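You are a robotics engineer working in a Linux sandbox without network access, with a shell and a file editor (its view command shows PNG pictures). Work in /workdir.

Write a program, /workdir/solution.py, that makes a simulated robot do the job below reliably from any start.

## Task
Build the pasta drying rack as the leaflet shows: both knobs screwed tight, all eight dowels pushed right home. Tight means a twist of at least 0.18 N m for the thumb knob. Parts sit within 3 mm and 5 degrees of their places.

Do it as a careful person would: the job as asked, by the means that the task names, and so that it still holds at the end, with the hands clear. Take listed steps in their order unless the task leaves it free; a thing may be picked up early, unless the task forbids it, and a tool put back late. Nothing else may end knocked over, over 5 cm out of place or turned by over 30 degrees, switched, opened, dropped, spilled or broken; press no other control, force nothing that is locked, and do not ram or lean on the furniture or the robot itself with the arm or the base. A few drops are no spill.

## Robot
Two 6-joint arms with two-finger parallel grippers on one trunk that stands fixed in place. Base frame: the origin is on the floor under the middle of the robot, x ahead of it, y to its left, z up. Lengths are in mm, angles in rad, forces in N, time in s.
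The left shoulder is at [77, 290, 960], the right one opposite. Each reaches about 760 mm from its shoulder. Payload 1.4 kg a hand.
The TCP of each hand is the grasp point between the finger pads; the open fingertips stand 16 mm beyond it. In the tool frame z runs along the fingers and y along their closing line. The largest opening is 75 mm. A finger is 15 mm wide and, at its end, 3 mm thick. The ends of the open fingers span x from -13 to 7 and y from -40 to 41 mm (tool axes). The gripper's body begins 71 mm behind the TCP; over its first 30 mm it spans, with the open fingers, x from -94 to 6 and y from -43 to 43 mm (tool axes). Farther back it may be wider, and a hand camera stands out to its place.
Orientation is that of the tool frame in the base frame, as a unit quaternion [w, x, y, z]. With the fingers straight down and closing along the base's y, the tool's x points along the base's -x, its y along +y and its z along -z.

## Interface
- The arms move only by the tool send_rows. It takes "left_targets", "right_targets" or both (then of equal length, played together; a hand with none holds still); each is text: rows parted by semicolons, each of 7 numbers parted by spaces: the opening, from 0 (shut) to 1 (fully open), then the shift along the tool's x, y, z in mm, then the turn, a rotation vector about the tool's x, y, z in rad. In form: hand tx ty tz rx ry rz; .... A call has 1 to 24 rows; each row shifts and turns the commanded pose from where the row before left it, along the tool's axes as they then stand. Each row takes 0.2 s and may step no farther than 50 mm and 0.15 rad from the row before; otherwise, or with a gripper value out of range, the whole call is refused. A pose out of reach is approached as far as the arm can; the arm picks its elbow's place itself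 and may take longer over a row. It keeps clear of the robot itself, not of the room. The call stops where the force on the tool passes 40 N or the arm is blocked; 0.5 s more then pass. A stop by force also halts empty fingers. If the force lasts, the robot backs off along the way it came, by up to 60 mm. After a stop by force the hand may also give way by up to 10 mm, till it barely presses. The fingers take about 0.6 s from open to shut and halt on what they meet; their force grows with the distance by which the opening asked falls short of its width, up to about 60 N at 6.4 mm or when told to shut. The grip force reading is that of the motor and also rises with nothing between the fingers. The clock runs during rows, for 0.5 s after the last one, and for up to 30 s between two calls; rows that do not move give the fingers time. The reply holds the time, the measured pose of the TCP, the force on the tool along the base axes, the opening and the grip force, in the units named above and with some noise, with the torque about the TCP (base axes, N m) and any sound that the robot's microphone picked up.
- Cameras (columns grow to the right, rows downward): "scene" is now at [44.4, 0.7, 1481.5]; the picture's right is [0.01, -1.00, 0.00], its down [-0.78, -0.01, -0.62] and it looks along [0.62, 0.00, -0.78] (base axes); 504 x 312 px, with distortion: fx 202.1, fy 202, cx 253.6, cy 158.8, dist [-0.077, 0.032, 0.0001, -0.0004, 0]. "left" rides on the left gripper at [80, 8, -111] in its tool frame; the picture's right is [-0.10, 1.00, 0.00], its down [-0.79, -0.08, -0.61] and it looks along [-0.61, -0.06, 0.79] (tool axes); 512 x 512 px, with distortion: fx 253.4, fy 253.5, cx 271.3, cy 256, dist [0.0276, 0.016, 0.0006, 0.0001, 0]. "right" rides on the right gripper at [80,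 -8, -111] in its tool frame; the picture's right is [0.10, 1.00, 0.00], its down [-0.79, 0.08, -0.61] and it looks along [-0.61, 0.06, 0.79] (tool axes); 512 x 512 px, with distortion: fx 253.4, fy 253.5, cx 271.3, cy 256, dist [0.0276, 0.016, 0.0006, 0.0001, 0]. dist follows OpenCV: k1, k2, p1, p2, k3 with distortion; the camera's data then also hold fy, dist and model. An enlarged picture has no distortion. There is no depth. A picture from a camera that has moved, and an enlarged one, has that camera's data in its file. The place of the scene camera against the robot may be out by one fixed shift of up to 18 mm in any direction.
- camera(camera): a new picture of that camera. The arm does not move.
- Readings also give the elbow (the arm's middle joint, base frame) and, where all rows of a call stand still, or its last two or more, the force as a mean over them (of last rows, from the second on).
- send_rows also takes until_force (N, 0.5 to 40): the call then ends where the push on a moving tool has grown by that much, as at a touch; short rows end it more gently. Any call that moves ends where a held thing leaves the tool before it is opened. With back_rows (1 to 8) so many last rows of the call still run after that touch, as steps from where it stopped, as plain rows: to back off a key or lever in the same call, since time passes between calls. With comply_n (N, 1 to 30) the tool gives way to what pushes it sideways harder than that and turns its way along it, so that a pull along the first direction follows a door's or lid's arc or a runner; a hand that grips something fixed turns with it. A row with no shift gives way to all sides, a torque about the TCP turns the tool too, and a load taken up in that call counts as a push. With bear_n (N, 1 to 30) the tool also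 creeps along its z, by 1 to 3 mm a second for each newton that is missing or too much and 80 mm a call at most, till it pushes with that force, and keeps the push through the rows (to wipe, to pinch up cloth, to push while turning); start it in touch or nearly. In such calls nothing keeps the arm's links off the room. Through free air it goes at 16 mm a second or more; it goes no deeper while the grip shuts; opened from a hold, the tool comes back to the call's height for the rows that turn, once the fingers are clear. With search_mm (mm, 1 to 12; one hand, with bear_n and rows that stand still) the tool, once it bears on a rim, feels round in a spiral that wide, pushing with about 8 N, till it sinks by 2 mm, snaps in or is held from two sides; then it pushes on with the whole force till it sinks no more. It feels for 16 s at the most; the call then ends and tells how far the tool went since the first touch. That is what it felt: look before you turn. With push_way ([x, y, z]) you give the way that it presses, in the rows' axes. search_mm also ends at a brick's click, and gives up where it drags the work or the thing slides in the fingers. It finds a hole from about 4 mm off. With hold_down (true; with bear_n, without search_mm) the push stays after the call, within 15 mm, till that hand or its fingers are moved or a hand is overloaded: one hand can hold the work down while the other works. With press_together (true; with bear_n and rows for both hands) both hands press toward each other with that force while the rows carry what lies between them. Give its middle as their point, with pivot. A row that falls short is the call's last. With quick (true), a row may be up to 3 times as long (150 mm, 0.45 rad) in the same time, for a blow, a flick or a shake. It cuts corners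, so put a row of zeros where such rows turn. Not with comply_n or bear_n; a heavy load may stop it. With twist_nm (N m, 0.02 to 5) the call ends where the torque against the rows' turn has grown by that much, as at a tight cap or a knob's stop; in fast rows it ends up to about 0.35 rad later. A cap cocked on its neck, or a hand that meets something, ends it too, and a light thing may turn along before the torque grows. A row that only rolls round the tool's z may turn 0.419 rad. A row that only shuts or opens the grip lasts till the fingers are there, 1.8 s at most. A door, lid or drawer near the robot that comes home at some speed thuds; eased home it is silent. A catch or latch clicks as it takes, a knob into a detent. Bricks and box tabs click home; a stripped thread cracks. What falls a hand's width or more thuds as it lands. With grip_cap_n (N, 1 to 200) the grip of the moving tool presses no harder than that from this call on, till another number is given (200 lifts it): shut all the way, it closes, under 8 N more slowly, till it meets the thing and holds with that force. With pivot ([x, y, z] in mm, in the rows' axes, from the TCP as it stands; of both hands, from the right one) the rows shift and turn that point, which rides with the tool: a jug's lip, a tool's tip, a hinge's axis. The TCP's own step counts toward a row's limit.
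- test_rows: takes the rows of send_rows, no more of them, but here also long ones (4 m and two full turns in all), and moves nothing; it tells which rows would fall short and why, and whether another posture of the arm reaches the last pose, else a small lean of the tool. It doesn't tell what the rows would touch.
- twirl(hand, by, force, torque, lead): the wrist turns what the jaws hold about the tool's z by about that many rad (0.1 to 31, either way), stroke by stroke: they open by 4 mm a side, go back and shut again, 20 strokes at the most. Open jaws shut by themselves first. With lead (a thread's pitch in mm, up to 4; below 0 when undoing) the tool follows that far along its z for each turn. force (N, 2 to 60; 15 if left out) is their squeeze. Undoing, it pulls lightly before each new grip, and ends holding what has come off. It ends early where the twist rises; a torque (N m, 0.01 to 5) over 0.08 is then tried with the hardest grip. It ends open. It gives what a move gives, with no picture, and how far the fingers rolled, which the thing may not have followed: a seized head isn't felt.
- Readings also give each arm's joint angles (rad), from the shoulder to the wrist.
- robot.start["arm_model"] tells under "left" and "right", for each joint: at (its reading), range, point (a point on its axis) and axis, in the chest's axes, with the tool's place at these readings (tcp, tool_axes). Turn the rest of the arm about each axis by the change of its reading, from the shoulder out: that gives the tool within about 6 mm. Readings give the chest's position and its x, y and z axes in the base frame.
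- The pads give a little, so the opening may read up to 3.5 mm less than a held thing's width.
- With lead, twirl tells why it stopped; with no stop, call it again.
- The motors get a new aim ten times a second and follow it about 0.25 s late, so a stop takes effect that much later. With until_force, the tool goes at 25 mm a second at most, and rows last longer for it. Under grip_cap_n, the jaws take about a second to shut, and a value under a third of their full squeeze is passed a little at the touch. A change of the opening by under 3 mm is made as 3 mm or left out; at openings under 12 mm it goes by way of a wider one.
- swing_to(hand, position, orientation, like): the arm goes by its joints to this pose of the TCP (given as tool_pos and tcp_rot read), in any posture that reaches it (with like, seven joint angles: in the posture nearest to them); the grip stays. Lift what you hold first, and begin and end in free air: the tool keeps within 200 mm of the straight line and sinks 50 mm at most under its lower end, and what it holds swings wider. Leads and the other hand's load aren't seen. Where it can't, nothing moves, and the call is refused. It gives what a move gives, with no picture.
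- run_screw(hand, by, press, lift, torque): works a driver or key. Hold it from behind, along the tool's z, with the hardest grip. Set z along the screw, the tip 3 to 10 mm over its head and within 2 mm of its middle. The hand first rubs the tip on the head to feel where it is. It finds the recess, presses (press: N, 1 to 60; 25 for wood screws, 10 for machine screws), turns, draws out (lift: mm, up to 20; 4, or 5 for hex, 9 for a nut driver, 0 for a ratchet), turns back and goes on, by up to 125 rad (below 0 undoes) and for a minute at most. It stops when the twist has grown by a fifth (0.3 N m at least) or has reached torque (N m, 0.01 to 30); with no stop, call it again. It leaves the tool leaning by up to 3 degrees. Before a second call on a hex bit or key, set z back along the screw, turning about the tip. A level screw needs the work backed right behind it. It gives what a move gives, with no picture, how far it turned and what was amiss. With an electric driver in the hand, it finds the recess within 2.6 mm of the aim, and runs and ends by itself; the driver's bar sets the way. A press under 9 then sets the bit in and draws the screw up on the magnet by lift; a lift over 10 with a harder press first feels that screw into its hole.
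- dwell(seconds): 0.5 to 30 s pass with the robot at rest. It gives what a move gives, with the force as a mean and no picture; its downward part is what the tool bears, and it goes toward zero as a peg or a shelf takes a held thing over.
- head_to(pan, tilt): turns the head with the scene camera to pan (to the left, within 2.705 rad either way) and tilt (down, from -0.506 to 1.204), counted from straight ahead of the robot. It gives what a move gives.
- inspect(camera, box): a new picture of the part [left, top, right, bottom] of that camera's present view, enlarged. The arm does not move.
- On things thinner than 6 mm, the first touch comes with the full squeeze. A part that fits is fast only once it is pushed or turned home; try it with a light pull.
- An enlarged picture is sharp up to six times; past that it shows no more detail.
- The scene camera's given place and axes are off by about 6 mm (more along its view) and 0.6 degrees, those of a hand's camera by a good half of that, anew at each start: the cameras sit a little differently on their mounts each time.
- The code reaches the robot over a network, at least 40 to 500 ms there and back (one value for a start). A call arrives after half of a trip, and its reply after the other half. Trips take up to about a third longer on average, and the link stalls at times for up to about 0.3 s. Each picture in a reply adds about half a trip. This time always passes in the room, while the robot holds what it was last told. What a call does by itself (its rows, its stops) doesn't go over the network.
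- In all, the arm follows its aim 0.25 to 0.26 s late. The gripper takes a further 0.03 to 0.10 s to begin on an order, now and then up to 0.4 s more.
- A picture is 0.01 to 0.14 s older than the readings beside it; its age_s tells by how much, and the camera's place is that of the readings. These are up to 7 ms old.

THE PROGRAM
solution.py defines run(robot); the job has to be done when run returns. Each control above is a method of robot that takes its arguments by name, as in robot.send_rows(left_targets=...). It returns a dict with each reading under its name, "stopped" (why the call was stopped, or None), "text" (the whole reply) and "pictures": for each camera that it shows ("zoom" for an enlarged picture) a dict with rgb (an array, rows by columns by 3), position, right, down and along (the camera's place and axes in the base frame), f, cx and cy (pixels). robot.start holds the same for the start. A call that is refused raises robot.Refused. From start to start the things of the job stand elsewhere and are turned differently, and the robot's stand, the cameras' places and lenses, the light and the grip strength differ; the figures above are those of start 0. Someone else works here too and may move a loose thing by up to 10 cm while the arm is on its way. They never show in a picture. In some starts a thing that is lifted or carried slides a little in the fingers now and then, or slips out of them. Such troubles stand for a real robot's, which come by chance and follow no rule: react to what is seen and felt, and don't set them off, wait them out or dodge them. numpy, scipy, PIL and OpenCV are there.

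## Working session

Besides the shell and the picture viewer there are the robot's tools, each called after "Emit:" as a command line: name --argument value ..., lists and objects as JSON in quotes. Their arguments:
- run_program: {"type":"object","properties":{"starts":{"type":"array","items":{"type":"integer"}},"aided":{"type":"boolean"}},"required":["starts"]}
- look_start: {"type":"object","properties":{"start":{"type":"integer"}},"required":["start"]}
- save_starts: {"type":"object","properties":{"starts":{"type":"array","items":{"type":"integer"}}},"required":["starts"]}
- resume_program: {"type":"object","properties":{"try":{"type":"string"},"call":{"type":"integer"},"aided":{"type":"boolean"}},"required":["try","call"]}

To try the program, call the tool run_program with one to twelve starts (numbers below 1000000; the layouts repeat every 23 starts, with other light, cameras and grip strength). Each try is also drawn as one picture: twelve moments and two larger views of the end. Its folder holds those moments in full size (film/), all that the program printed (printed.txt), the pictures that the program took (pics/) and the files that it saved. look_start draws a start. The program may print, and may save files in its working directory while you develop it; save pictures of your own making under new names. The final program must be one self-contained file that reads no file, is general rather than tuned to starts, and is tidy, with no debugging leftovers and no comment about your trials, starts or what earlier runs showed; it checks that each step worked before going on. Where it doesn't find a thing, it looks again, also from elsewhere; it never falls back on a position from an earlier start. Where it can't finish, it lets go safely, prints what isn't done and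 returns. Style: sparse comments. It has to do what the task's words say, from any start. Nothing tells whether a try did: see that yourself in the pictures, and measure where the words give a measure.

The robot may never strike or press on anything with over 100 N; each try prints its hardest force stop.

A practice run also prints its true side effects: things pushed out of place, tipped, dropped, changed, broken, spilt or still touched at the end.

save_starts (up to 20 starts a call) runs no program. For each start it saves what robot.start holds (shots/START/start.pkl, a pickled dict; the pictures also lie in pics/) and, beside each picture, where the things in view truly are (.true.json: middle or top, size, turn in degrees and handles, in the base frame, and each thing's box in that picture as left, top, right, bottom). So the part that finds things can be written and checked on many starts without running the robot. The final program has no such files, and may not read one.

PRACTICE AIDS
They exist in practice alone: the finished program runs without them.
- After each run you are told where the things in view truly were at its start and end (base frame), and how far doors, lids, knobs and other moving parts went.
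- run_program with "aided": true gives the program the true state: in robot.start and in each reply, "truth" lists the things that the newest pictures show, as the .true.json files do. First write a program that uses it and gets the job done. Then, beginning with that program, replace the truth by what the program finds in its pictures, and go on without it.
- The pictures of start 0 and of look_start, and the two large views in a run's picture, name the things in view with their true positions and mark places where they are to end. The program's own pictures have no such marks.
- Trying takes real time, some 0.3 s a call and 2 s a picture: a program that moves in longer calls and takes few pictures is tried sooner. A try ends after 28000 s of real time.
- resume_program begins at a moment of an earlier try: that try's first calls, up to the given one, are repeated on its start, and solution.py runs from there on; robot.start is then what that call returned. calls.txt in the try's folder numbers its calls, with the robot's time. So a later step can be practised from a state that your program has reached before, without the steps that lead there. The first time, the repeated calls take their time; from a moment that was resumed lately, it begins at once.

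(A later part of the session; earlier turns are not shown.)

Emit:
run_program --starts '[7,12,14]' --aided true

```text
start 7: the program ran to its end; ended at 1491 s after 1169 calls; force stops 0; side effects: pasta knob is still touched; picture: runs/038_start7/film.png
truly, at the start (base frame, mm): pasta rack foot middle [460.0, 38.0, 762.0], turned -90.0 degrees; pasta rack post middle [541.0, -91.0, 864.0], turned -90.0 degrees; pasta rack post middle [541.0, -171.0, 864.0], turned -90.0 degrees; pasta rack beam middle [459.0, 193.0, 767.0], turned -90.0 degrees; drying dowel middle [323.0, 337.0, 766.0], turned -180.0 degrees; drying dowel middle [363.0, 338.0, 766.0], turned -180.0 degrees; drying dowel middle [403.0, 338.0, 766.0], turned -180.0 degrees; drying dowel middle [443.0, 338.0, 766.0], turned -180.0 degrees; drying dowel middle [327.0, -263.0, 766.0], turned -180.0 degrees; drying dowel middle [367.0, -262.0, 766.0], turned -180.0 degrees; drying dowel middle [407.0, -262.0, 766.0], turned -180.0 degrees; drying dowel middle [447.0, -262.0, 766.0], turned -180.0 degrees; thumb knob middle [445.0, -124.0, 760.0], turned 164.0 degrees; thumb knob middle [303.0, -111.0, 760.0], turned -24.0 degrees; blue work board middle [440.0, 38.0, 754.0], turned -90.0 degrees
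truly, at the end (base frame, mm): pasta rack foot middle [414.0, 30.0, 762.0], turned -91.0 degrees; pasta rack post middle [315.0, 31.0, 866.0], turned -1.0 degrees; pasta rack post middle [514.0, 29.0, 866.0], turned -93.0 degrees; pasta rack beam middle [415.0, 30.0, 957.0], turned -91.0 degrees; drying dowel middle [323.0, 337.0, 766.0], turned -180.0 degrees; drying dowel middle [363.0, 338.0, 766.0], turned -180.0 degrees; drying dowel middle [403.0, 338.0, 766.0], turned -180.0 degrees; drying dowel middle [443.0, 338.0, 766.0], turned -180.0 degrees; drying dowel middle [327.0, -263.0, 766.0], turned -180.0 degrees; drying dowel middle [367.0, -262.0, 766.0], turned -180.0 degrees; drying dowel middle [407.0, -262.0, 766.0], turned -180.0 degrees; drying dowel middle [447.0, -262.0, 766.0], turned -180.0 degrees; thumb knob middle [272.0, -476.0, 984.0], turned -155.0 degrees; thumb knob middle [514.0, 29.0, 980.0], turned 116.0 degrees; blue work board middle [440.0, 38.0, 754.0], turned -90.0 degrees; yellow t-shirt middle [560.0, -547.0, 772.0], its own corners (two of the hem, then the upper outer ends) [[565.0, -626.0, 741.0], [556.0, -554.0, 741.0], [659.0, -498.0, 741.0], [484.0, -602.0, 741.0]], the middle of its top edge [583.0, -463.0, 745.0], 20% lying open
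TROUBLE the post would not go in
TROUBLE the post would not go in
TROUBLE the left arm did not arrive: None
TROUBLE the left arm did not arrive: None
TROUBLE the left arm did not arrive: None
TROUBLE the left arm did not arrive: None
TROUBLE the left arm did not arrive: None
TROUBLE the left arm did not arrive: None
Traceback (most recent call last):
Traceback (most recent call last):

start 12: the program ran to its end; ended at 1004 s after 653 calls; force stops 0; side effects: none; picture: runs/038_start12/film.png
truly, at the start (base frame, mm): pasta rack foot middle [457.0, 21.0, 762.0], turned -91.0 degrees; pasta rack post middle [535.0, -111.0, 864.0], turned -91.0 degrees; pasta rack post middle [533.0, -191.0, 864.0], turned -91.0 degrees; pasta rack beam middle [471.0, 144.0, 767.0], turned -83.0 degrees; drying dowel middle [328.0, 323.0, 766.0], turned 179.0 degrees; drying dowel middle [368.0, 322.0, 766.0], turned 179.0 degrees; drying dowel middle [408.0, 322.0, 766.0], turned 179.0 degrees; drying dowel middle [448.0, 321.0, 766.0], turned 179.0 degrees; drying dowel middle [316.0, -277.0, 766.0], turned 179.0 degrees; drying dowel middle [356.0, -278.0, 766.0], turned 179.0 degrees; drying dowel middle [396.0, -278.0, 766.0], turned 179.0 degrees; drying dowel middle [436.0, -279.0, 766.0], turned 179.0 degrees; thumb knob middle [460.0, -145.0, 760.0], turned -4.0 degrees; thumb knob middle [352.0, -130.0, 760.0], turned -178.0 degrees; blue work board middle [437.0, 21.0, 754.0], turned -91.0 degrees
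truly, at the end (base frame, mm): pasta rack foot middle [413.0, 14.0, 762.0], turned -91.0 degrees; pasta rack post middle [313.0, 16.0, 866.0], turned 0.0 degrees; pasta rack post middle [513.0, 13.0, 866.0], turned -93.0 degrees; pasta rack beam middle [413.0, 14.0, 957.0], turned -91.0 degrees; drying dowel middle [478.0, 92.0, 955.0], turned 174.0 degrees; drying dowel middle [368.0, 322.0, 766.0], turned 179.0 degrees; drying dowel middle [408.0, 322.0, 766.0], turned 179.0 degrees; drying dowel middle [448.0, 321.0, 766.0], turned 179.0 degrees; drying dowel middle [316.0, -277.0, 766.0], turned 179.0 degrees; drying dowel middle [356.0, -278.0, 766.0], turned 179.0 degrees; drying dowel middle [396.0, -278.0, 766.0], turned 179.0 degrees; drying dowel middle [436.0, -279.0, 766.0], turned 179.0 degrees; thumb knob middle [313.0, 16.0, 981.0], turned -155.0 degrees; thumb knob middle [513.0, 13.0, 980.0], turned -28.0 degrees; yellow t-shirt middle [560.0, -547.0, 772.0], its own corners (two of the hem, then the upper outer ends) [[565.0, -626.0, 741.0], [556.0, -554.0, 741.0], [659.0, -498.0, 741.0], [484.0, -602.0, 741.0]], the middle of its top edge [583.0, -463.0, 745.0], 20% lying open; checked towel middle [575.0, 570.0, 764.0], its own corners [[472.0, 656.0, 745.0], [549.0, 576.0, 741.0], [693.0, 578.0, 741.0], [609.0, 462.0, 742.0]], 16% lying open
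TROUBLE the dowel would not go home
TROUBLE the right arm did not arrive: None
TROUBLE the right arm did not arrive: None
TROUBLE the right arm did not arrive: None
TROUBLE the right arm did not arrive: None
TROUBLE the right arm did not arrive: None
Traceback (most recent call last):

start 14: the program ran to its end; ended at 699 s after 537 calls; force stops 0; side effects: none; picture: runs/038_start14/film.png
truly, at the start (base frame, mm): pasta rack foot middle [516.0, -36.0, 762.0], turned -90.0 degrees; pasta rack post middle [596.0, -166.0, 864.0], turned -90.0 degrees; pasta rack post middle [596.0, -246.0, 864.0], turned -90.0 degrees; pasta rack beam middle [516.0, 119.0, 767.0], turned -90.0 degrees; drying dowel middle [381.0, 264.0, 766.0], turned -180.0 degrees; drying dowel middle [421.0, 264.0, 766.0], turned -180.0 degrees; drying dowel middle [461.0, 264.0, 766.0], turned -180.0 degrees; drying dowel middle [501.0, 264.0, 766.0], turned -180.0 degrees; drying dowel middle [381.0, -336.0, 766.0], turned -180.0 degrees; drying dowel middle [421.0, -336.0, 766.0], turned -180.0 degrees; drying dowel middle [461.0, -336.0, 766.0], turned -180.0 degrees; drying dowel middle [501.0, -336.0, 766.0], turned -180.0 degrees; thumb knob middle [486.0, -176.0, 760.0], turned -90.0 degrees; thumb knob middle [341.0, -147.0, 760.0], turned -151.0 degrees; checked towel middle [624.0, 520.0, 764.0], its own corners [[522.0, 606.0, 745.0], [599.0, 526.0, 741.0], [743.0, 528.0, 741.0], [658.0, 412.0, 742.0]], 16% lying open
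truly, at the end (base frame, mm): pasta rack foot middle [415.0, -15.0, 762.0], turned -86.0 degrees; pasta rack post middle [315.0, -22.0, 866.0], turned 4.0 degrees; pasta rack post middle [514.0, -7.0, 866.0], turned -86.0 degrees; pasta rack beam middle [415.0, -15.0, 957.0], turned -86.0 degrees; drying dowel middle [381.0, 264.0, 766.0], turned -180.0 degrees; drying dowel middle [421.0, 264.0, 766.0], turned -180.0 degrees; drying dowel middle [461.0, 264.0, 766.0], turned -180.0 degrees; drying dowel middle [501.0, 264.0, 766.0], turned -180.0 degrees; drying dowel middle [381.0, -336.0, 766.0], turned -180.0 degrees; drying dowel middle [421.0, -336.0, 766.0], turned -180.0 degrees; drying dowel middle [461.0, -336.0, 766.0], turned -180.0 degrees; drying dowel middle [501.0, -336.0, 766.0], turned -180.0 degrees; thumb knob middle [315.0, -22.0, 986.0], turned -68.0 degrees; thumb knob middle [514.0, -7.0, 981.0], turned 9.0 degrees; yellow t-shirt middle [610.0, -597.0, 772.0], its own corners (two of the hem, then the upper outer ends) [[615.0, -676.0, 741.0], [606.0, -604.0, 741.0], [709.0, -548.0, 741.0], [534.0, -652.0, 741.0]], the middle of its top edge [633.0, -513.0, 745.0], 20% lying open; checked towel middle [624.0, 520.0, 764.0], its own corners [[522.0, 606.0, 745.0], [599.0, 526.0, 741.0], [743.0, 528.0, 741.0], [658.0, 412.0, 742.0]], 16% lying open
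TROUBLE the post is not where it was
TROUBLE the knob is not where it was
TROUBLE the right hand is held up
TROUBLE the right arm did not arrive: None
TROUBLE the right arm did not arrive: None
TROUBLE the right arm did not arrive: None
TROUBLE the right arm did not arrive: None
TROUBLE the right arm did not arrive: None
Traceback (most recent call last):
```

```bash
cd /workdir; ls; ls -la runs | tail -8; wc -l src/*.py dev/*.py; ls -la --time-style=full-iso runs/038_start7 runs/038_start12 runs/038_start14 | grep -v "\.pkl"
```

```text
bak
ck
dev
pics
runs
shots
solution.py
src
start0
tab.py
drwxr-xr-x  5 agent agent 4096 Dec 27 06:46 033_start7
drwxr-xr-x  5 agent agent 4096 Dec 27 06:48 034_start7
drwxr-xr-x  5 agent agent 4096 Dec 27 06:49 035_start7
drwxr-xr-x  5 agent agent 4096 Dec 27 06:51 036_start7
drwxr-xr-x  5 agent agent 4096 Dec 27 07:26 037_start7
drwxr-xr-x  5 agent agent 4096 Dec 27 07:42 038_start12
drwxr-xr-x  5 agent agent 4096 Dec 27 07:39 038_start14
drwxr-xr-x  5 agent agent 4096 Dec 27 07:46 038_start7
   134 src/a_geometry.py
   228 src/b_shapes.py
    98 src/c_picture.py
   314 src/d_model.py
   176 src/e_fit.py
   110 src/f_find.py
   238 src/g_motion.py
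   202 src/h_scene.py
   114 src/i_hand.py
   165 src/j_feed.py
   271 src/k_build.py
    60 src/l_run.py
    70 dev/cal0.py
    39 dev/cal1.py
    11 dev/cal2.py
    41 dev/cal3.py
   121 dev/dbg.py
     3 dev/ed.py
    51 dev/exp.py
    73 dev/fingers.py
    15 dev/fr1.py
    16 dev/fr2.py
    44 dev/kin.py
    69 dev/mock.py
     8 dev/mont.py
    22 dev/plot.py
    20 dev/reach.py
    13 dev/rect.py
    10 dev/show.py
    61 dev/vis0.py
  2797 total
runs/038_start12:
total 28256
drwxr-xr-x  5 agent agent    4096 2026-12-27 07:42:55.782892757 +0000 .
drwxr-xr-x 40 agent agent    4096 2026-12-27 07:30:31.354865549 +0000 ..
-rw-r--r--  1 agent agent   13797 1970-01-01 00:00:00.000000000 +0000 calls.txt
drwxr-xr-x  2 agent agent    4096 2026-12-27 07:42:55.730892755 +0000 film
-rw-r--r--  1 agent agent 1720923 1970-01-01 00:00:00.000000000 +0000 film.png
-rw-r--r--  1 agent agent   51099 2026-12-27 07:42:33.934891959 +0000 log.txt
drwxr-xr-x  2 agent agent   20480 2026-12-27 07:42:13.782891222 +0000 ov
drwxr-xr-x  2 agent agent   20480 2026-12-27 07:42:13.390867391 +0000 pics
-rw-r--r--  1 agent agent     287 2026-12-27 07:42:33.938891959 +0000 printed.txt
-rw-r--r--  1 agent agent      97 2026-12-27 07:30:31.168149647 +0000 solution.py

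runs/038_start14:
total 35680
drwxr-xr-x  5 agent agent    4096 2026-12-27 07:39:30.638885259 +0000 .
drwxr-xr-x 40 agent agent    4096 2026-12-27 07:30:31.354865549 +0000 ..
-rw-r--r--  1 agent agent   11277 1970-01-01 00:00:00.000000000 +0000 calls.txt
drwxr-xr-x  2 agent agent    4096 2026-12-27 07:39:30.594885258 +0000 film
-rw-r--r--  1 agent agent 1661520 1970-01-01 00:00:00.000000000 +0000 film.png
-rw-r--r--  1 agent agent   42804 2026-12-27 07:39:15.186884695 +0000 log.txt
drwxr-xr-x  2 agent agent   20480 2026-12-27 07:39:11.106884546 +0000 ov
drwxr-xr-x  2 agent agent   12288 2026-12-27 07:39:10.860234581 +0000 pics
-rw-r--r--  1 agent agent     359 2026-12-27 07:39:15.186884695 +0000 printed.txt
-rw-r--r--  1 agent agent      97 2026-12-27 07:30:31.300006439 +0000 solution.py

runs/038_start7:
total 35844
drwxr-xr-x  5 agent agent    4096 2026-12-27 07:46:58.482901628 +0000 .
drwxr-xr-x 40 agent agent    4096 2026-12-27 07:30:31.354865549 +0000 ..
-rw-r--r--  1 agent agent   25473 1970-01-01 00:00:00.000000000 +0000 calls.txt
drwxr-xr-x  2 agent agent    4096 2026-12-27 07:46:58.402901625 +0000 film
-rw-r--r--  1 agent agent 1701019 1970-01-01 00:00:00.000000000 +0000 film.png
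-rw-r--r--  1 agent agent  127946 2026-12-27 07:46:26.730900467 +0000 log.txt
drwxr-xr-x  2 agent agent   28672 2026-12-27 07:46:14.478900019 +0000 ov
drwxr-xr-x  2 agent agent   20480 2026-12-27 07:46:13.755841465 +0000 pics
-rw-r--r--  1 agent agent     389 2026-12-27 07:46:26.734900467 +0000 printed.txt
-rw-r--r--  1 agent agent      97 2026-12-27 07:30:31.358917016 +0000 solution.py
```

```bash
cd /workdir/src; cat a_geometry.py b_shapes.py c_picture.py
```

```text
import cv2
import numpy as np
from scipy.sparse.csgraph import dijkstra
from scipy.spatial import ConvexHull
from scipy.spatial.distance import cdist
from scipy.spatial.transform import Rotation

EX, EY, EZ = np.eye(3)
DEG = np.pi / 180


def unit(v):
    v = np.asarray(v, float)
    return v / np.maximum(np.linalg.norm(v, axis=-1, keepdims=True), 1e-9)


def skew(v):
    return np.array([[0, -v[2], v[1]], [v[2], 0, -v[0]], [-v[1], v[0], 0]], float)


def rot(v):
    return cv2.Rodrigues(np.asarray(v, float).reshape(3, 1))[0]


def rotvec(R):
    w = np.array([R[2, 1] - R[1, 2], R[0, 2] - R[2, 0], R[1, 0] - R[0, 1]]) / 2
    s, c = np.linalg.norm(w), (np.trace(R) - 1) / 2
    if s > 1e-6:
        return w * np.arctan2(s, c) / s
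    return w if c > 0 else cv2.Rodrigues(R)[0].ravel()


def from_quaternion(q):
    q = unit(q)
    K = skew(q[1:])
    return np.eye(3) + 2 * q[0] * K + 2 * K @ K


def orthonormal(M):
    u, _, vt = np.linalg.svd(np.asarray(M, float))
    return u @ vt


def pose(R=None, p=(0, 0, 0)):
    X = np.eye(4)
    if R is not None:
        X[:3, :3] = R
    X[:3, 3] = p
    return X


def shift(*p):
    return pose(None, p[0] if len(p) == 1 else p)


def flat(p, yaw=0.0):
    return pose(rot(EZ * yaw), p)


def turn_about(point, w):
    R = rot(w)
    return pose(R, point - R @ point)


def inv(X):
    return pose(X[:3, :3].T, -X[:3, :3].T @ X[:3, 3])


def apply(X, P):
    return np.asarray(P, float) @ X[:3, :3].T + X[:3, 3]


def adjoint(X):
    """Maps a twist (shift, turn) in the axes of X to one about the origin of the outer frame."""
    A = np.zeros((6, 6))
    A[:3, :3] = A[3:, 3:] = X[:3, :3]
    A[:3, 3:] = skew(X[:3, 3]) @ X[:3, :3]
    return A


def gap(A, B):
    """Shift and turn that lead from pose A to pose B, in the outer axes."""
    return B[:3, 3] - A[:3, 3], rotvec(B[:3, :3] @ A[:3, :3].T)


def between(A, B, t):
    d, w = gap(A, B)
    return pose(rot(w * t) @ A[:3, :3], A[:3, 3] + d * t)


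def heading(X):
    return np.arctan2(X[1, 0], X[0, 0])


def wrap(angle, period):
    return (angle + period / 2) % period - period / 2


def lean(X):
    return np.arccos(np.clip(X[2, 2], -1, 1))


def tool_axes(yaw, pitch, roll=0.0):
    """Fingers along the heading yaw and pitch below level; at roll 0 they close level, camera beneath."""
    return rot(EZ * yaw) @ rot(EY * (pitch + np.pi / 2)) @ rot(EZ * roll)


def corners(lo, hi):
    return np.array([[x, y, z] for x in (lo[0], hi[0]) for y in (lo[1], hi[1]) for z in (lo[2], hi[2])], float)


def planes_of(points):
    return np.unique(ConvexHull(points).equations.round(5), axis=0)


def box_planes(lo, hi):
    return np.vstack([np.c_[np.eye(3), -np.asarray(hi, float)], np.c_[-np.eye(3), np.asarray(lo, float)]])


def behind(P, eye, planes, grow):
    """Which points the convex solid, grown by so much, hides from the eye."""
    at_p = P @ planes[:, :3].T + planes[:, 3] - grow
    rate = (planes[:, :3] @ eye + planes[:, 3] - grow) - at_p
    t = -at_p / np.where(np.abs(rate) < 1e-9, 1e-9, rate)
    enter = np.where(rate < 0, t, 0).max(1)
    leave = np.where(rate >= 0, t, 1).min(1)
    return leave > np.maximum(enter, 0)


def box_distance(P, X, lo, hi):
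    """Signed distance of points from a box that stands at pose X."""
    p = (P - X[:3, 3]) @ X[:3, :3]
    d = np.maximum(lo - p, p - hi)
    return np.linalg.norm(np.maximum(d, 0), axis=-1) + np.minimum(d.max(-1), 0)
from a_geometry import *

# Sizes of the kit in mm.
BOARD = np.array([320.0, 840.0, 12.0])
FOOT = np.array([250.0, 120.0, 20.0])
BEAM = np.array([240.0, 44.0, 30.0])
POST_SPAN = 100.0
SOCKET, BEVEL = 16.4, 1.0
TENON, POST_TOP, STUD_TOP = 18.0, 188.0, 224.0
HOLES = (63.0, 21.0, -21.0, -63.0)
DOWEL_R, DOWEL_HALF, DOWEL_REST, HOLE_DEPTH = 6.0, 75.0, 14.0, 20.0
KNOB_H, THREAD_TURNS = 17.0, 5.5


class Edges:
    """Collects outline samples: place, direction, way into the surface, and the model's own doubt."""

    def __init__(self, eye, step):
        self.eye, self.step, self.rows = eye, step, []

    def add(self, P, along, inward, doubt):
        row = np.zeros((len(P), 10))
        row[:, :3], row[:, 3:6], row[:, 6:9], row[:, 9] = P, along, inward, doubt
        self.rows.append(row)

    def points(self, a, b):
        n = int(np.clip(np.linalg.norm(b - a) / self.step, 2, 400))
        return a + (b - a) * ((np.arange(n) + 0.5) / n)[:, None]

    def line(self, a, b, inward, doubt=0.1):
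        a, b = np.asarray(a, float), np.asarray(b, float)
        self.add(self.points(a, b), unit(b - a), inward, doubt)

    def box(self, lo, hi, round_r=0.0, keep=lambda axis, middle: True, doubt=0.1):
        ends, E = np.array([lo, hi], float), np.eye(3)
        for axis in range(3):
            i, j = (axis + 1) % 3, (axis + 2) % 3
            for si in (0, 1):
                for sj in (0, 1):
                    a, b = ends.copy()
                    a[i] = b[i] = ends[si, i]
                    a[j] = b[j] = ends[sj, j]
                    ni, nj = E[i] * (2 * si - 1), E[j] * (2 * sj - 1)
                    sight = self.eye - a
                    sees_i, sees_j = sight @ ni > 0, sight @ nj > 0
                    if not (sees_i or sees_j) or not keep(axis, (a + b) / 2):
                        continue
                    if sees_i and sees_j:
                        out, extra = unit(ni + nj), round_r * 0.4
                    else:
                        out, extra = unit(np.cross(E[axis], sight)), 0.0
                        out = out * np.sign(out @ (ni + nj))
                    inset = (out - ni - nj) * round_r
                    self.line(a + inset, b + inset, -out if sees_i != sees_j else nj - ni, doubt + extra)

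    def ring(self, centre, normal, radius, hole=False, doubt=0.1):
        """The rim of a round face, or of a hole in a face; from behind, a face shows only its near half."""
        centre, normal = np.asarray(centre, float), np.asarray(normal, float)
        facing = (self.eye - centre) @ normal > 0
        if hole and not facing:
            return
        u = unit(np.cross(normal, [0.3, 0.5, 0.8]))
        n = int(np.clip(2 * np.pi * radius / self.step, 8, 120))
        t = np.arange(n)[:, None] * 2 * np.pi / n
        out = u * np.cos(t) + np.cross(normal, u) * np.sin(t)
        if not facing:
            out = out[out @ unit(self.eye - centre) > 0.25]
        inward = out if hole else -out if facing else -normal
        self.add(centre + out * radius, np.cross(normal, out), inward, doubt)

    def rod(self, a, b, radius, doubt=0.1):
        a, b = np.asarray(a, float), np.asarray(b, float)
        axis = unit(b - a)
        sight = self.eye - a
        sight = sight - axis * (sight @ axis)
        c = min(radius / max(np.linalg.norm(sight), 1e-6), 1.0)
        for side in (-1, 1):
            out = unit(sight) * c + side * np.cross(axis, unit(sight)) * np.sqrt(1 - c * c)
            self.line(a + out * radius, b + out * radius, -out, doubt)


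class Shape:
    """Boxes serve for clearance, solids for hiding, outline() for fitting to pictures.

    A part goes to its seat along way; its tips meet their counterparts when it is depth short of home.
    """
    colour, boxes, solids, exposed, weight, middle = None, (), (), False, 0.0, (0, 0, 0)
    width, opening, way, depth, tips = 0.0, 0.0, -EZ, 0.0, [(0, 0, 0)]

    def __init__(self):
        self.boxes = [(np.array(lo, float), np.array(hi, float)) for lo, hi in self.boxes]
        self.solids = self.solids or [box_planes(lo, hi) for lo, hi in self.boxes]
        self.corners = np.vstack([corners(lo, hi) for lo, hi in self.boxes])

    def outline(self, e):
        pass

    def centre_line(self, near):
        """Points of it that end midway between the pads when it is gripped near there."""
        return [near * EX + EX * along for along in (-5, 5)]

    def balls(self):
        found = []
        for lo, hi in self.boxes:
            cell = np.clip(np.min(hi - lo), 8, 16)
            count = np.ceil((hi - lo) / cell - 0.01).astype(int)
            size = (hi - lo) / count
            grid = np.stack(np.meshgrid(*map(np.arange, count), indexing="ij"), -1).reshape(-1, 3)
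            found.append(np.c_[lo + (grid + 0.5) * size, np.full(len(grid), size.max() * 0.55)])
        return np.vstack(found)


def prism(axis, start, end, radius):
    t = np.arange(12) * np.pi / 6
    planes = np.zeros((14, 4))
    planes[:12, (axis + 1) % 3], planes[:12, (axis + 2) % 3], planes[:12, 3] = np.cos(t), np.sin(t), -radius * 0.96
    planes[12:, axis], planes[12:, 3] = (1, -1), (-end, start)
    return planes


class Board(Shape):
    """Origin in the middle of its top; x points away from the robot."""
    colour = "blue"
    boxes = [(-BOARD * [0.5, 0.5, 1], BOARD * [0.5, 0.5, 0])]

    def outline(self, e):
        for s in (-1, 1):
            x, y = s * BOARD[0] / 2, s * BOARD[1] / 2
            e.line([x, 40 - BOARD[1] / 2, 0], [x, BOARD[1] / 2 - 40, 0], -s * EX, 0.8)
            e.line([40 - BOARD[0] / 2, y, 0], [BOARD[0] / 2 - 40, y, 0], -s * EY, 0.8)


class Foot(Shape):
    """Origin in its middle; x runs along it."""
    colour = "red"
    boxes = [(-FOOT / 2, FOOT / 2)]

    def outline(self, e):
        e.box(-FOOT / 2, FOOT / 2)
        if e.eye[2] > FOOT[2] / 2:
            for x in (-POST_SPAN, POST_SPAN):
                for out in (EX, -EX, EY, -EY):
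                    middle = np.array([x, 0, FOOT[2] / 2]) + out * (SOCKET / 2 + BEVEL)
                    if (e.eye - middle) @ (EZ - out) > 0:
                        middle = middle - (out + EZ) * BEVEL
                    half = np.cross(EZ, out) * SOCKET * 0.42
                    e.line(middle - half, middle + half, out, 0.2)


class Beam(Shape):
    """Origin in its middle; x runs along it, z along the studs' holes."""
    colour, weight, width, opening = "red", 1.8, BEAM[1], 62.0
    depth, tips = STUD_TOP - POST_TOP, [(x, 0, -BEAM[2] / 2) for x in (-POST_SPAN, POST_SPAN)]
    boxes = [(-BEAM / 2, BEAM / 2)]

    def outline(self, e):
        e.box(-BEAM / 2, BEAM / 2)
        for s in (-1, 1):
            for x in HOLES:
                e.ring([x, s * BEAM[1] / 2, 0], s * EY, 7.0, hole=True, doubt=0.45)
            for x in (-POST_SPAN, POST_SPAN):
                e.ring([x, 0, s * BEAM[2] / 2], s * EZ, 3.3, hole=True)


class Post(Shape):
    """Origin at the tenon's end; z runs up to the stud."""
    colour, weight, middle, width, opening, depth = "wood", 0.7, (0, 0, 105), 24.0, 50.0, TENON
    boxes = [((-8, -8, 0), (8, 8, TENON)), ((-12, -12, TENON), (12, 12, POST_TOP)),
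             ((-3, -3, POST_TOP), (3, 3, STUD_TOP))]
    solids = [box_planes((-7.6, -7.6, 0.3), (7.6, 7.6, TENON)),
              box_planes((-11.4, -11.4, TENON + 0.6), (11.4, 11.4, POST_TOP - 0.6)), prism(2, POST_TOP, STUD_TOP - 1, 2.6)]

    def centre_line(self, near):
        return [near * EZ + EZ * along for along in (-5, 5)]

    def outline(self, e):
        e.box(*self.boxes[0], 0.8, lambda axis, middle: middle[2] < TENON - 1)
        e.box(*self.boxes[1], 1.5)
        e.rod(EZ * (POST_TOP + 2), EZ * (STUD_TOP - 1.5), 2.8, 0.25)


class Dowel(Shape):
    """Origin in its middle; x runs along it."""
    colour, weight, width, opening = "wood", 0.1, 2 * DOWEL_R, 30.0
    way, depth, tips = EX, HOLE_DEPTH, [(DOWEL_HALF, 0, 0)]
    boxes = [((-DOWEL_HALF, -DOWEL_R, -DOWEL_R), (DOWEL_HALF, DOWEL_R, DOWEL_R))]
    solids = [prism(0, 0.6 - DOWEL_HALF, DOWEL_HALF - 0.6, DOWEL_R - 0.2)]

    def outline(self, e):
        e.rod(EX * (2 - DOWEL_HALF), EX * (DOWEL_HALF - 2), DOWEL_R)
        for s in (-1, 1):
            e.ring(s * EX * (DOWEL_HALF - 0.6), s * EX, DOWEL_R - 0.3, doubt=0.3)


class Knob(Shape):
    """Origin in the middle of its underside."""
    colour, weight, middle, width, opening = "dark", 0.1, (0, 0, 8), 31.0, 50.0
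    boxes = [((-15, -15, 0), (15, 15, KNOB_H))]
    solids = [prism(2, 0.3, 13, 14.3), prism(2, 13, KNOB_H - 0.3, 11.4)]

    def centre_line(self, near):
        return [EZ * 2, EZ * 12]

    def outline(self, e):
        e.ring(EZ * KNOB_H, EZ, 11.6, doubt=0.3)
        e.ring(EZ * 13.5, EZ, 14.6, doubt=0.4)
        e.ring(EZ * 0, -EZ, 15.2, doubt=0.6)
        e.rod(EZ * 1, EZ * 12, 15.4, 0.6)


class Fingers(Shape):
    """The open fingers as their own camera sees them, in the tool frame."""
    colour, exposed = "dark", True
    boxes = [((-30, -40, -40), (6, 40, 16))]

    def outline(self, e):
        for s in (-1, 1):
            for a, b, inward in (((8.55, 39.3, 8.7), (8.55, 41.9, -6), -s * EY), ((8.55, 43.5, -15), (8.55, 53.85, -40), -s * EY),
                                 ((-10.4, 37.13, 7), (-32.9, 37.13, -26), EX)):
                e.line(np.multiply(a, (1, s, 1)), np.multiply(b, (1, s, 1)), inward, 0.05)


class Holder(Shape):
    boxes = [((-16.5, -16.5, 0), (16.5, 16.5, 16))]


class Rest(Shape):
    boxes = [((-57, -22, 0), (-47, 22, 12)), ((47, -22, 0), (57, 22, 12))]
from b_shapes import *

BOARD_HUE = np.array([-0.19, 0.18])


def soft(x):
    return 1 / (1 + np.exp(-np.clip(x, -20, 20)))


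def hues(rgb, cast=(0.0, 0.0)):
    log = np.log(rgb + 5)
    return log[..., 0] - log[..., 1] - cast[0], log[..., 2] - log[..., 1] - cast[1]


def likeness(rgb, colour, cast):
    """How well pixels suit a material, from 0 to 1."""
    u, v = hues(rgb, cast)
    if colour == "blue":
        return soft((v - u - 0.16) / 0.04)
    if colour == "red":
        return soft((u - 0.17) / 0.04) * soft((u + 0.9 * v - 0.03) / 0.03)
    if colour == "wood":
        return soft((u - v - 0.33) / 0.05) * soft((0.04 - u - 0.9 * v) / 0.03)
    if colour == "grey":
        return soft((0.2 - u + v) / 0.04) * soft((0.16 + u - v) / 0.04)
    return soft((105 - rgb.max(-1)) / 9) * soft((0.42 - u + v) / 0.05) * soft((0.36 + u - v) / 0.05)


def colour_cast(rgb):
    """The camera's cast, judged from the largest bluish patch, which is the board."""
    smooth = cv2.blur(rgb, (3, 3))
    u, v = hues(smooth)
    mask = (v - u > 0.09) & (smooth[..., 1] > 70) & (smooth.max(-1) < 250)
    count, labels, stats, _ = cv2.connectedComponentsWithStats(mask.astype(np.uint8), connectivity=4)
    if count < 2 or stats[1:, 4].max() < 1500:
        return None
    mask = labels == 1 + stats[1:, 4].argmax()
    mask &= v - u >= np.median((v - u)[mask])
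    return np.array([np.median(u[mask]), np.median(v[mask])]) - BOARD_HUE * 1.08


def camera_pose(picture):
    return pose(orthonormal(np.array([picture["right"], picture["down"], picture["along"]]).T), picture["position"])


class View:
    def __init__(self, picture, camera):
        self.rgb = np.ascontiguousarray(picture["rgb"], np.float32)
        self.size = np.array(self.rgb.shape[1::-1])
        self.f = np.array([picture["f"], picture.get("fy") or picture["f"]], float)
        self.c = np.array([picture["cx"], picture["cy"]], float)
        self.dist = np.zeros(5)
        if picture.get("dist") is not None:
            self.dist[:len(picture["dist"])] = picture["dist"][:5]
        self.camera = camera

    def project(self, P):
        """Pixels and depths of points."""
        p = apply(inv(self.camera.pose()), P)
        z = np.maximum(p[..., 2], 1e-3)
        x, y = np.clip(p[..., 0] / z, -50, 50), np.clip(p[..., 1] / z, -50, 50)
        k1, k2, p1, p2, k3 = self.dist
        r = np.minimum(x * x + y * y, 3)
        g = 1 + r * (k1 + r * (k2 + r * k3))
        xy = np.stack([x * g + 2 * p1 * x * y + p2 * (r + 2 * x * x), y * g + p1 * (r + 2 * y * y) + 2 * p2 * x * y], -1)
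        return xy * self.f + self.c, p[..., 2]

    def shows(self, P, border=4):
        uv, depth = self.project(P)
        return (depth > 20) & (uv > border).all(-1) & (uv < self.size - 1 - border).all(-1)

    def on_level(self, uv, z):
        K = np.array([[self.f[0], 0, self.c[0]], [0, self.f[1], self.c[1]], [0, 0, 1]])
        xy = cv2.undistortPoints(np.asarray(uv, float).reshape(-1, 1, 2), K, self.dist).reshape(-1, 2)
        C = self.camera.pose()
        rays = np.c_[xy, np.ones(len(xy))] @ C[:3, :3].T
        return C[:3, 3] + rays * ((z - C[2, 3]) / rays[:, 2])[:, None]

    def sample(self, uv):
        uv = np.clip(uv, -10, 5000).astype(np.float32)
        return cv2.remap(self.rgb, uv[..., 0], uv[..., 1], cv2.INTER_LINEAR, borderMode=cv2.BORDER_REPLICATE)

    def profiles(self, uv, normal, reach, colour):
        """Edge strength along each normal from -reach to reach: raw, and weighed by the colour on the inner side."""
        steps = np.arange(-reach - 3, reach + 4.0)
        tangent = normal[:, ::-1] * [-1, 1]
        rgb = sum(self.sample((uv + k * tangent)[:, None] + steps[:, None] * normal[:, None]) for k in (-2, -1, 0, 1, 2)) / 5
        rise = np.linalg.norm(rgb[:, 4:-2] - rgb[:, 2:-4], axis=2) / 2
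        strength = np.maximum(rise - 1.2, 0) / (rgb[:, 3:-3].mean(2) + 25)
        strength = strength / (strength + 0.045)
        inner = rgb[:, 1:-5] if colour != "dark" else rgb[:, :-6]
        suits = likeness(inner, colour, self.camera.cast)
        if colour != "blue":
            suits = np.maximum(suits, 0.6 * soft((45 - inner.max(-1)) / 6))
        if colour in ("red", "wood"):
            u, v = hues(inner, self.camera.cast)
            suits = np.maximum(suits, 0.5 * soft((u - v - 0.2) / 0.05))
        return rise, strength * (0.3 + 0.7 * suits)
```

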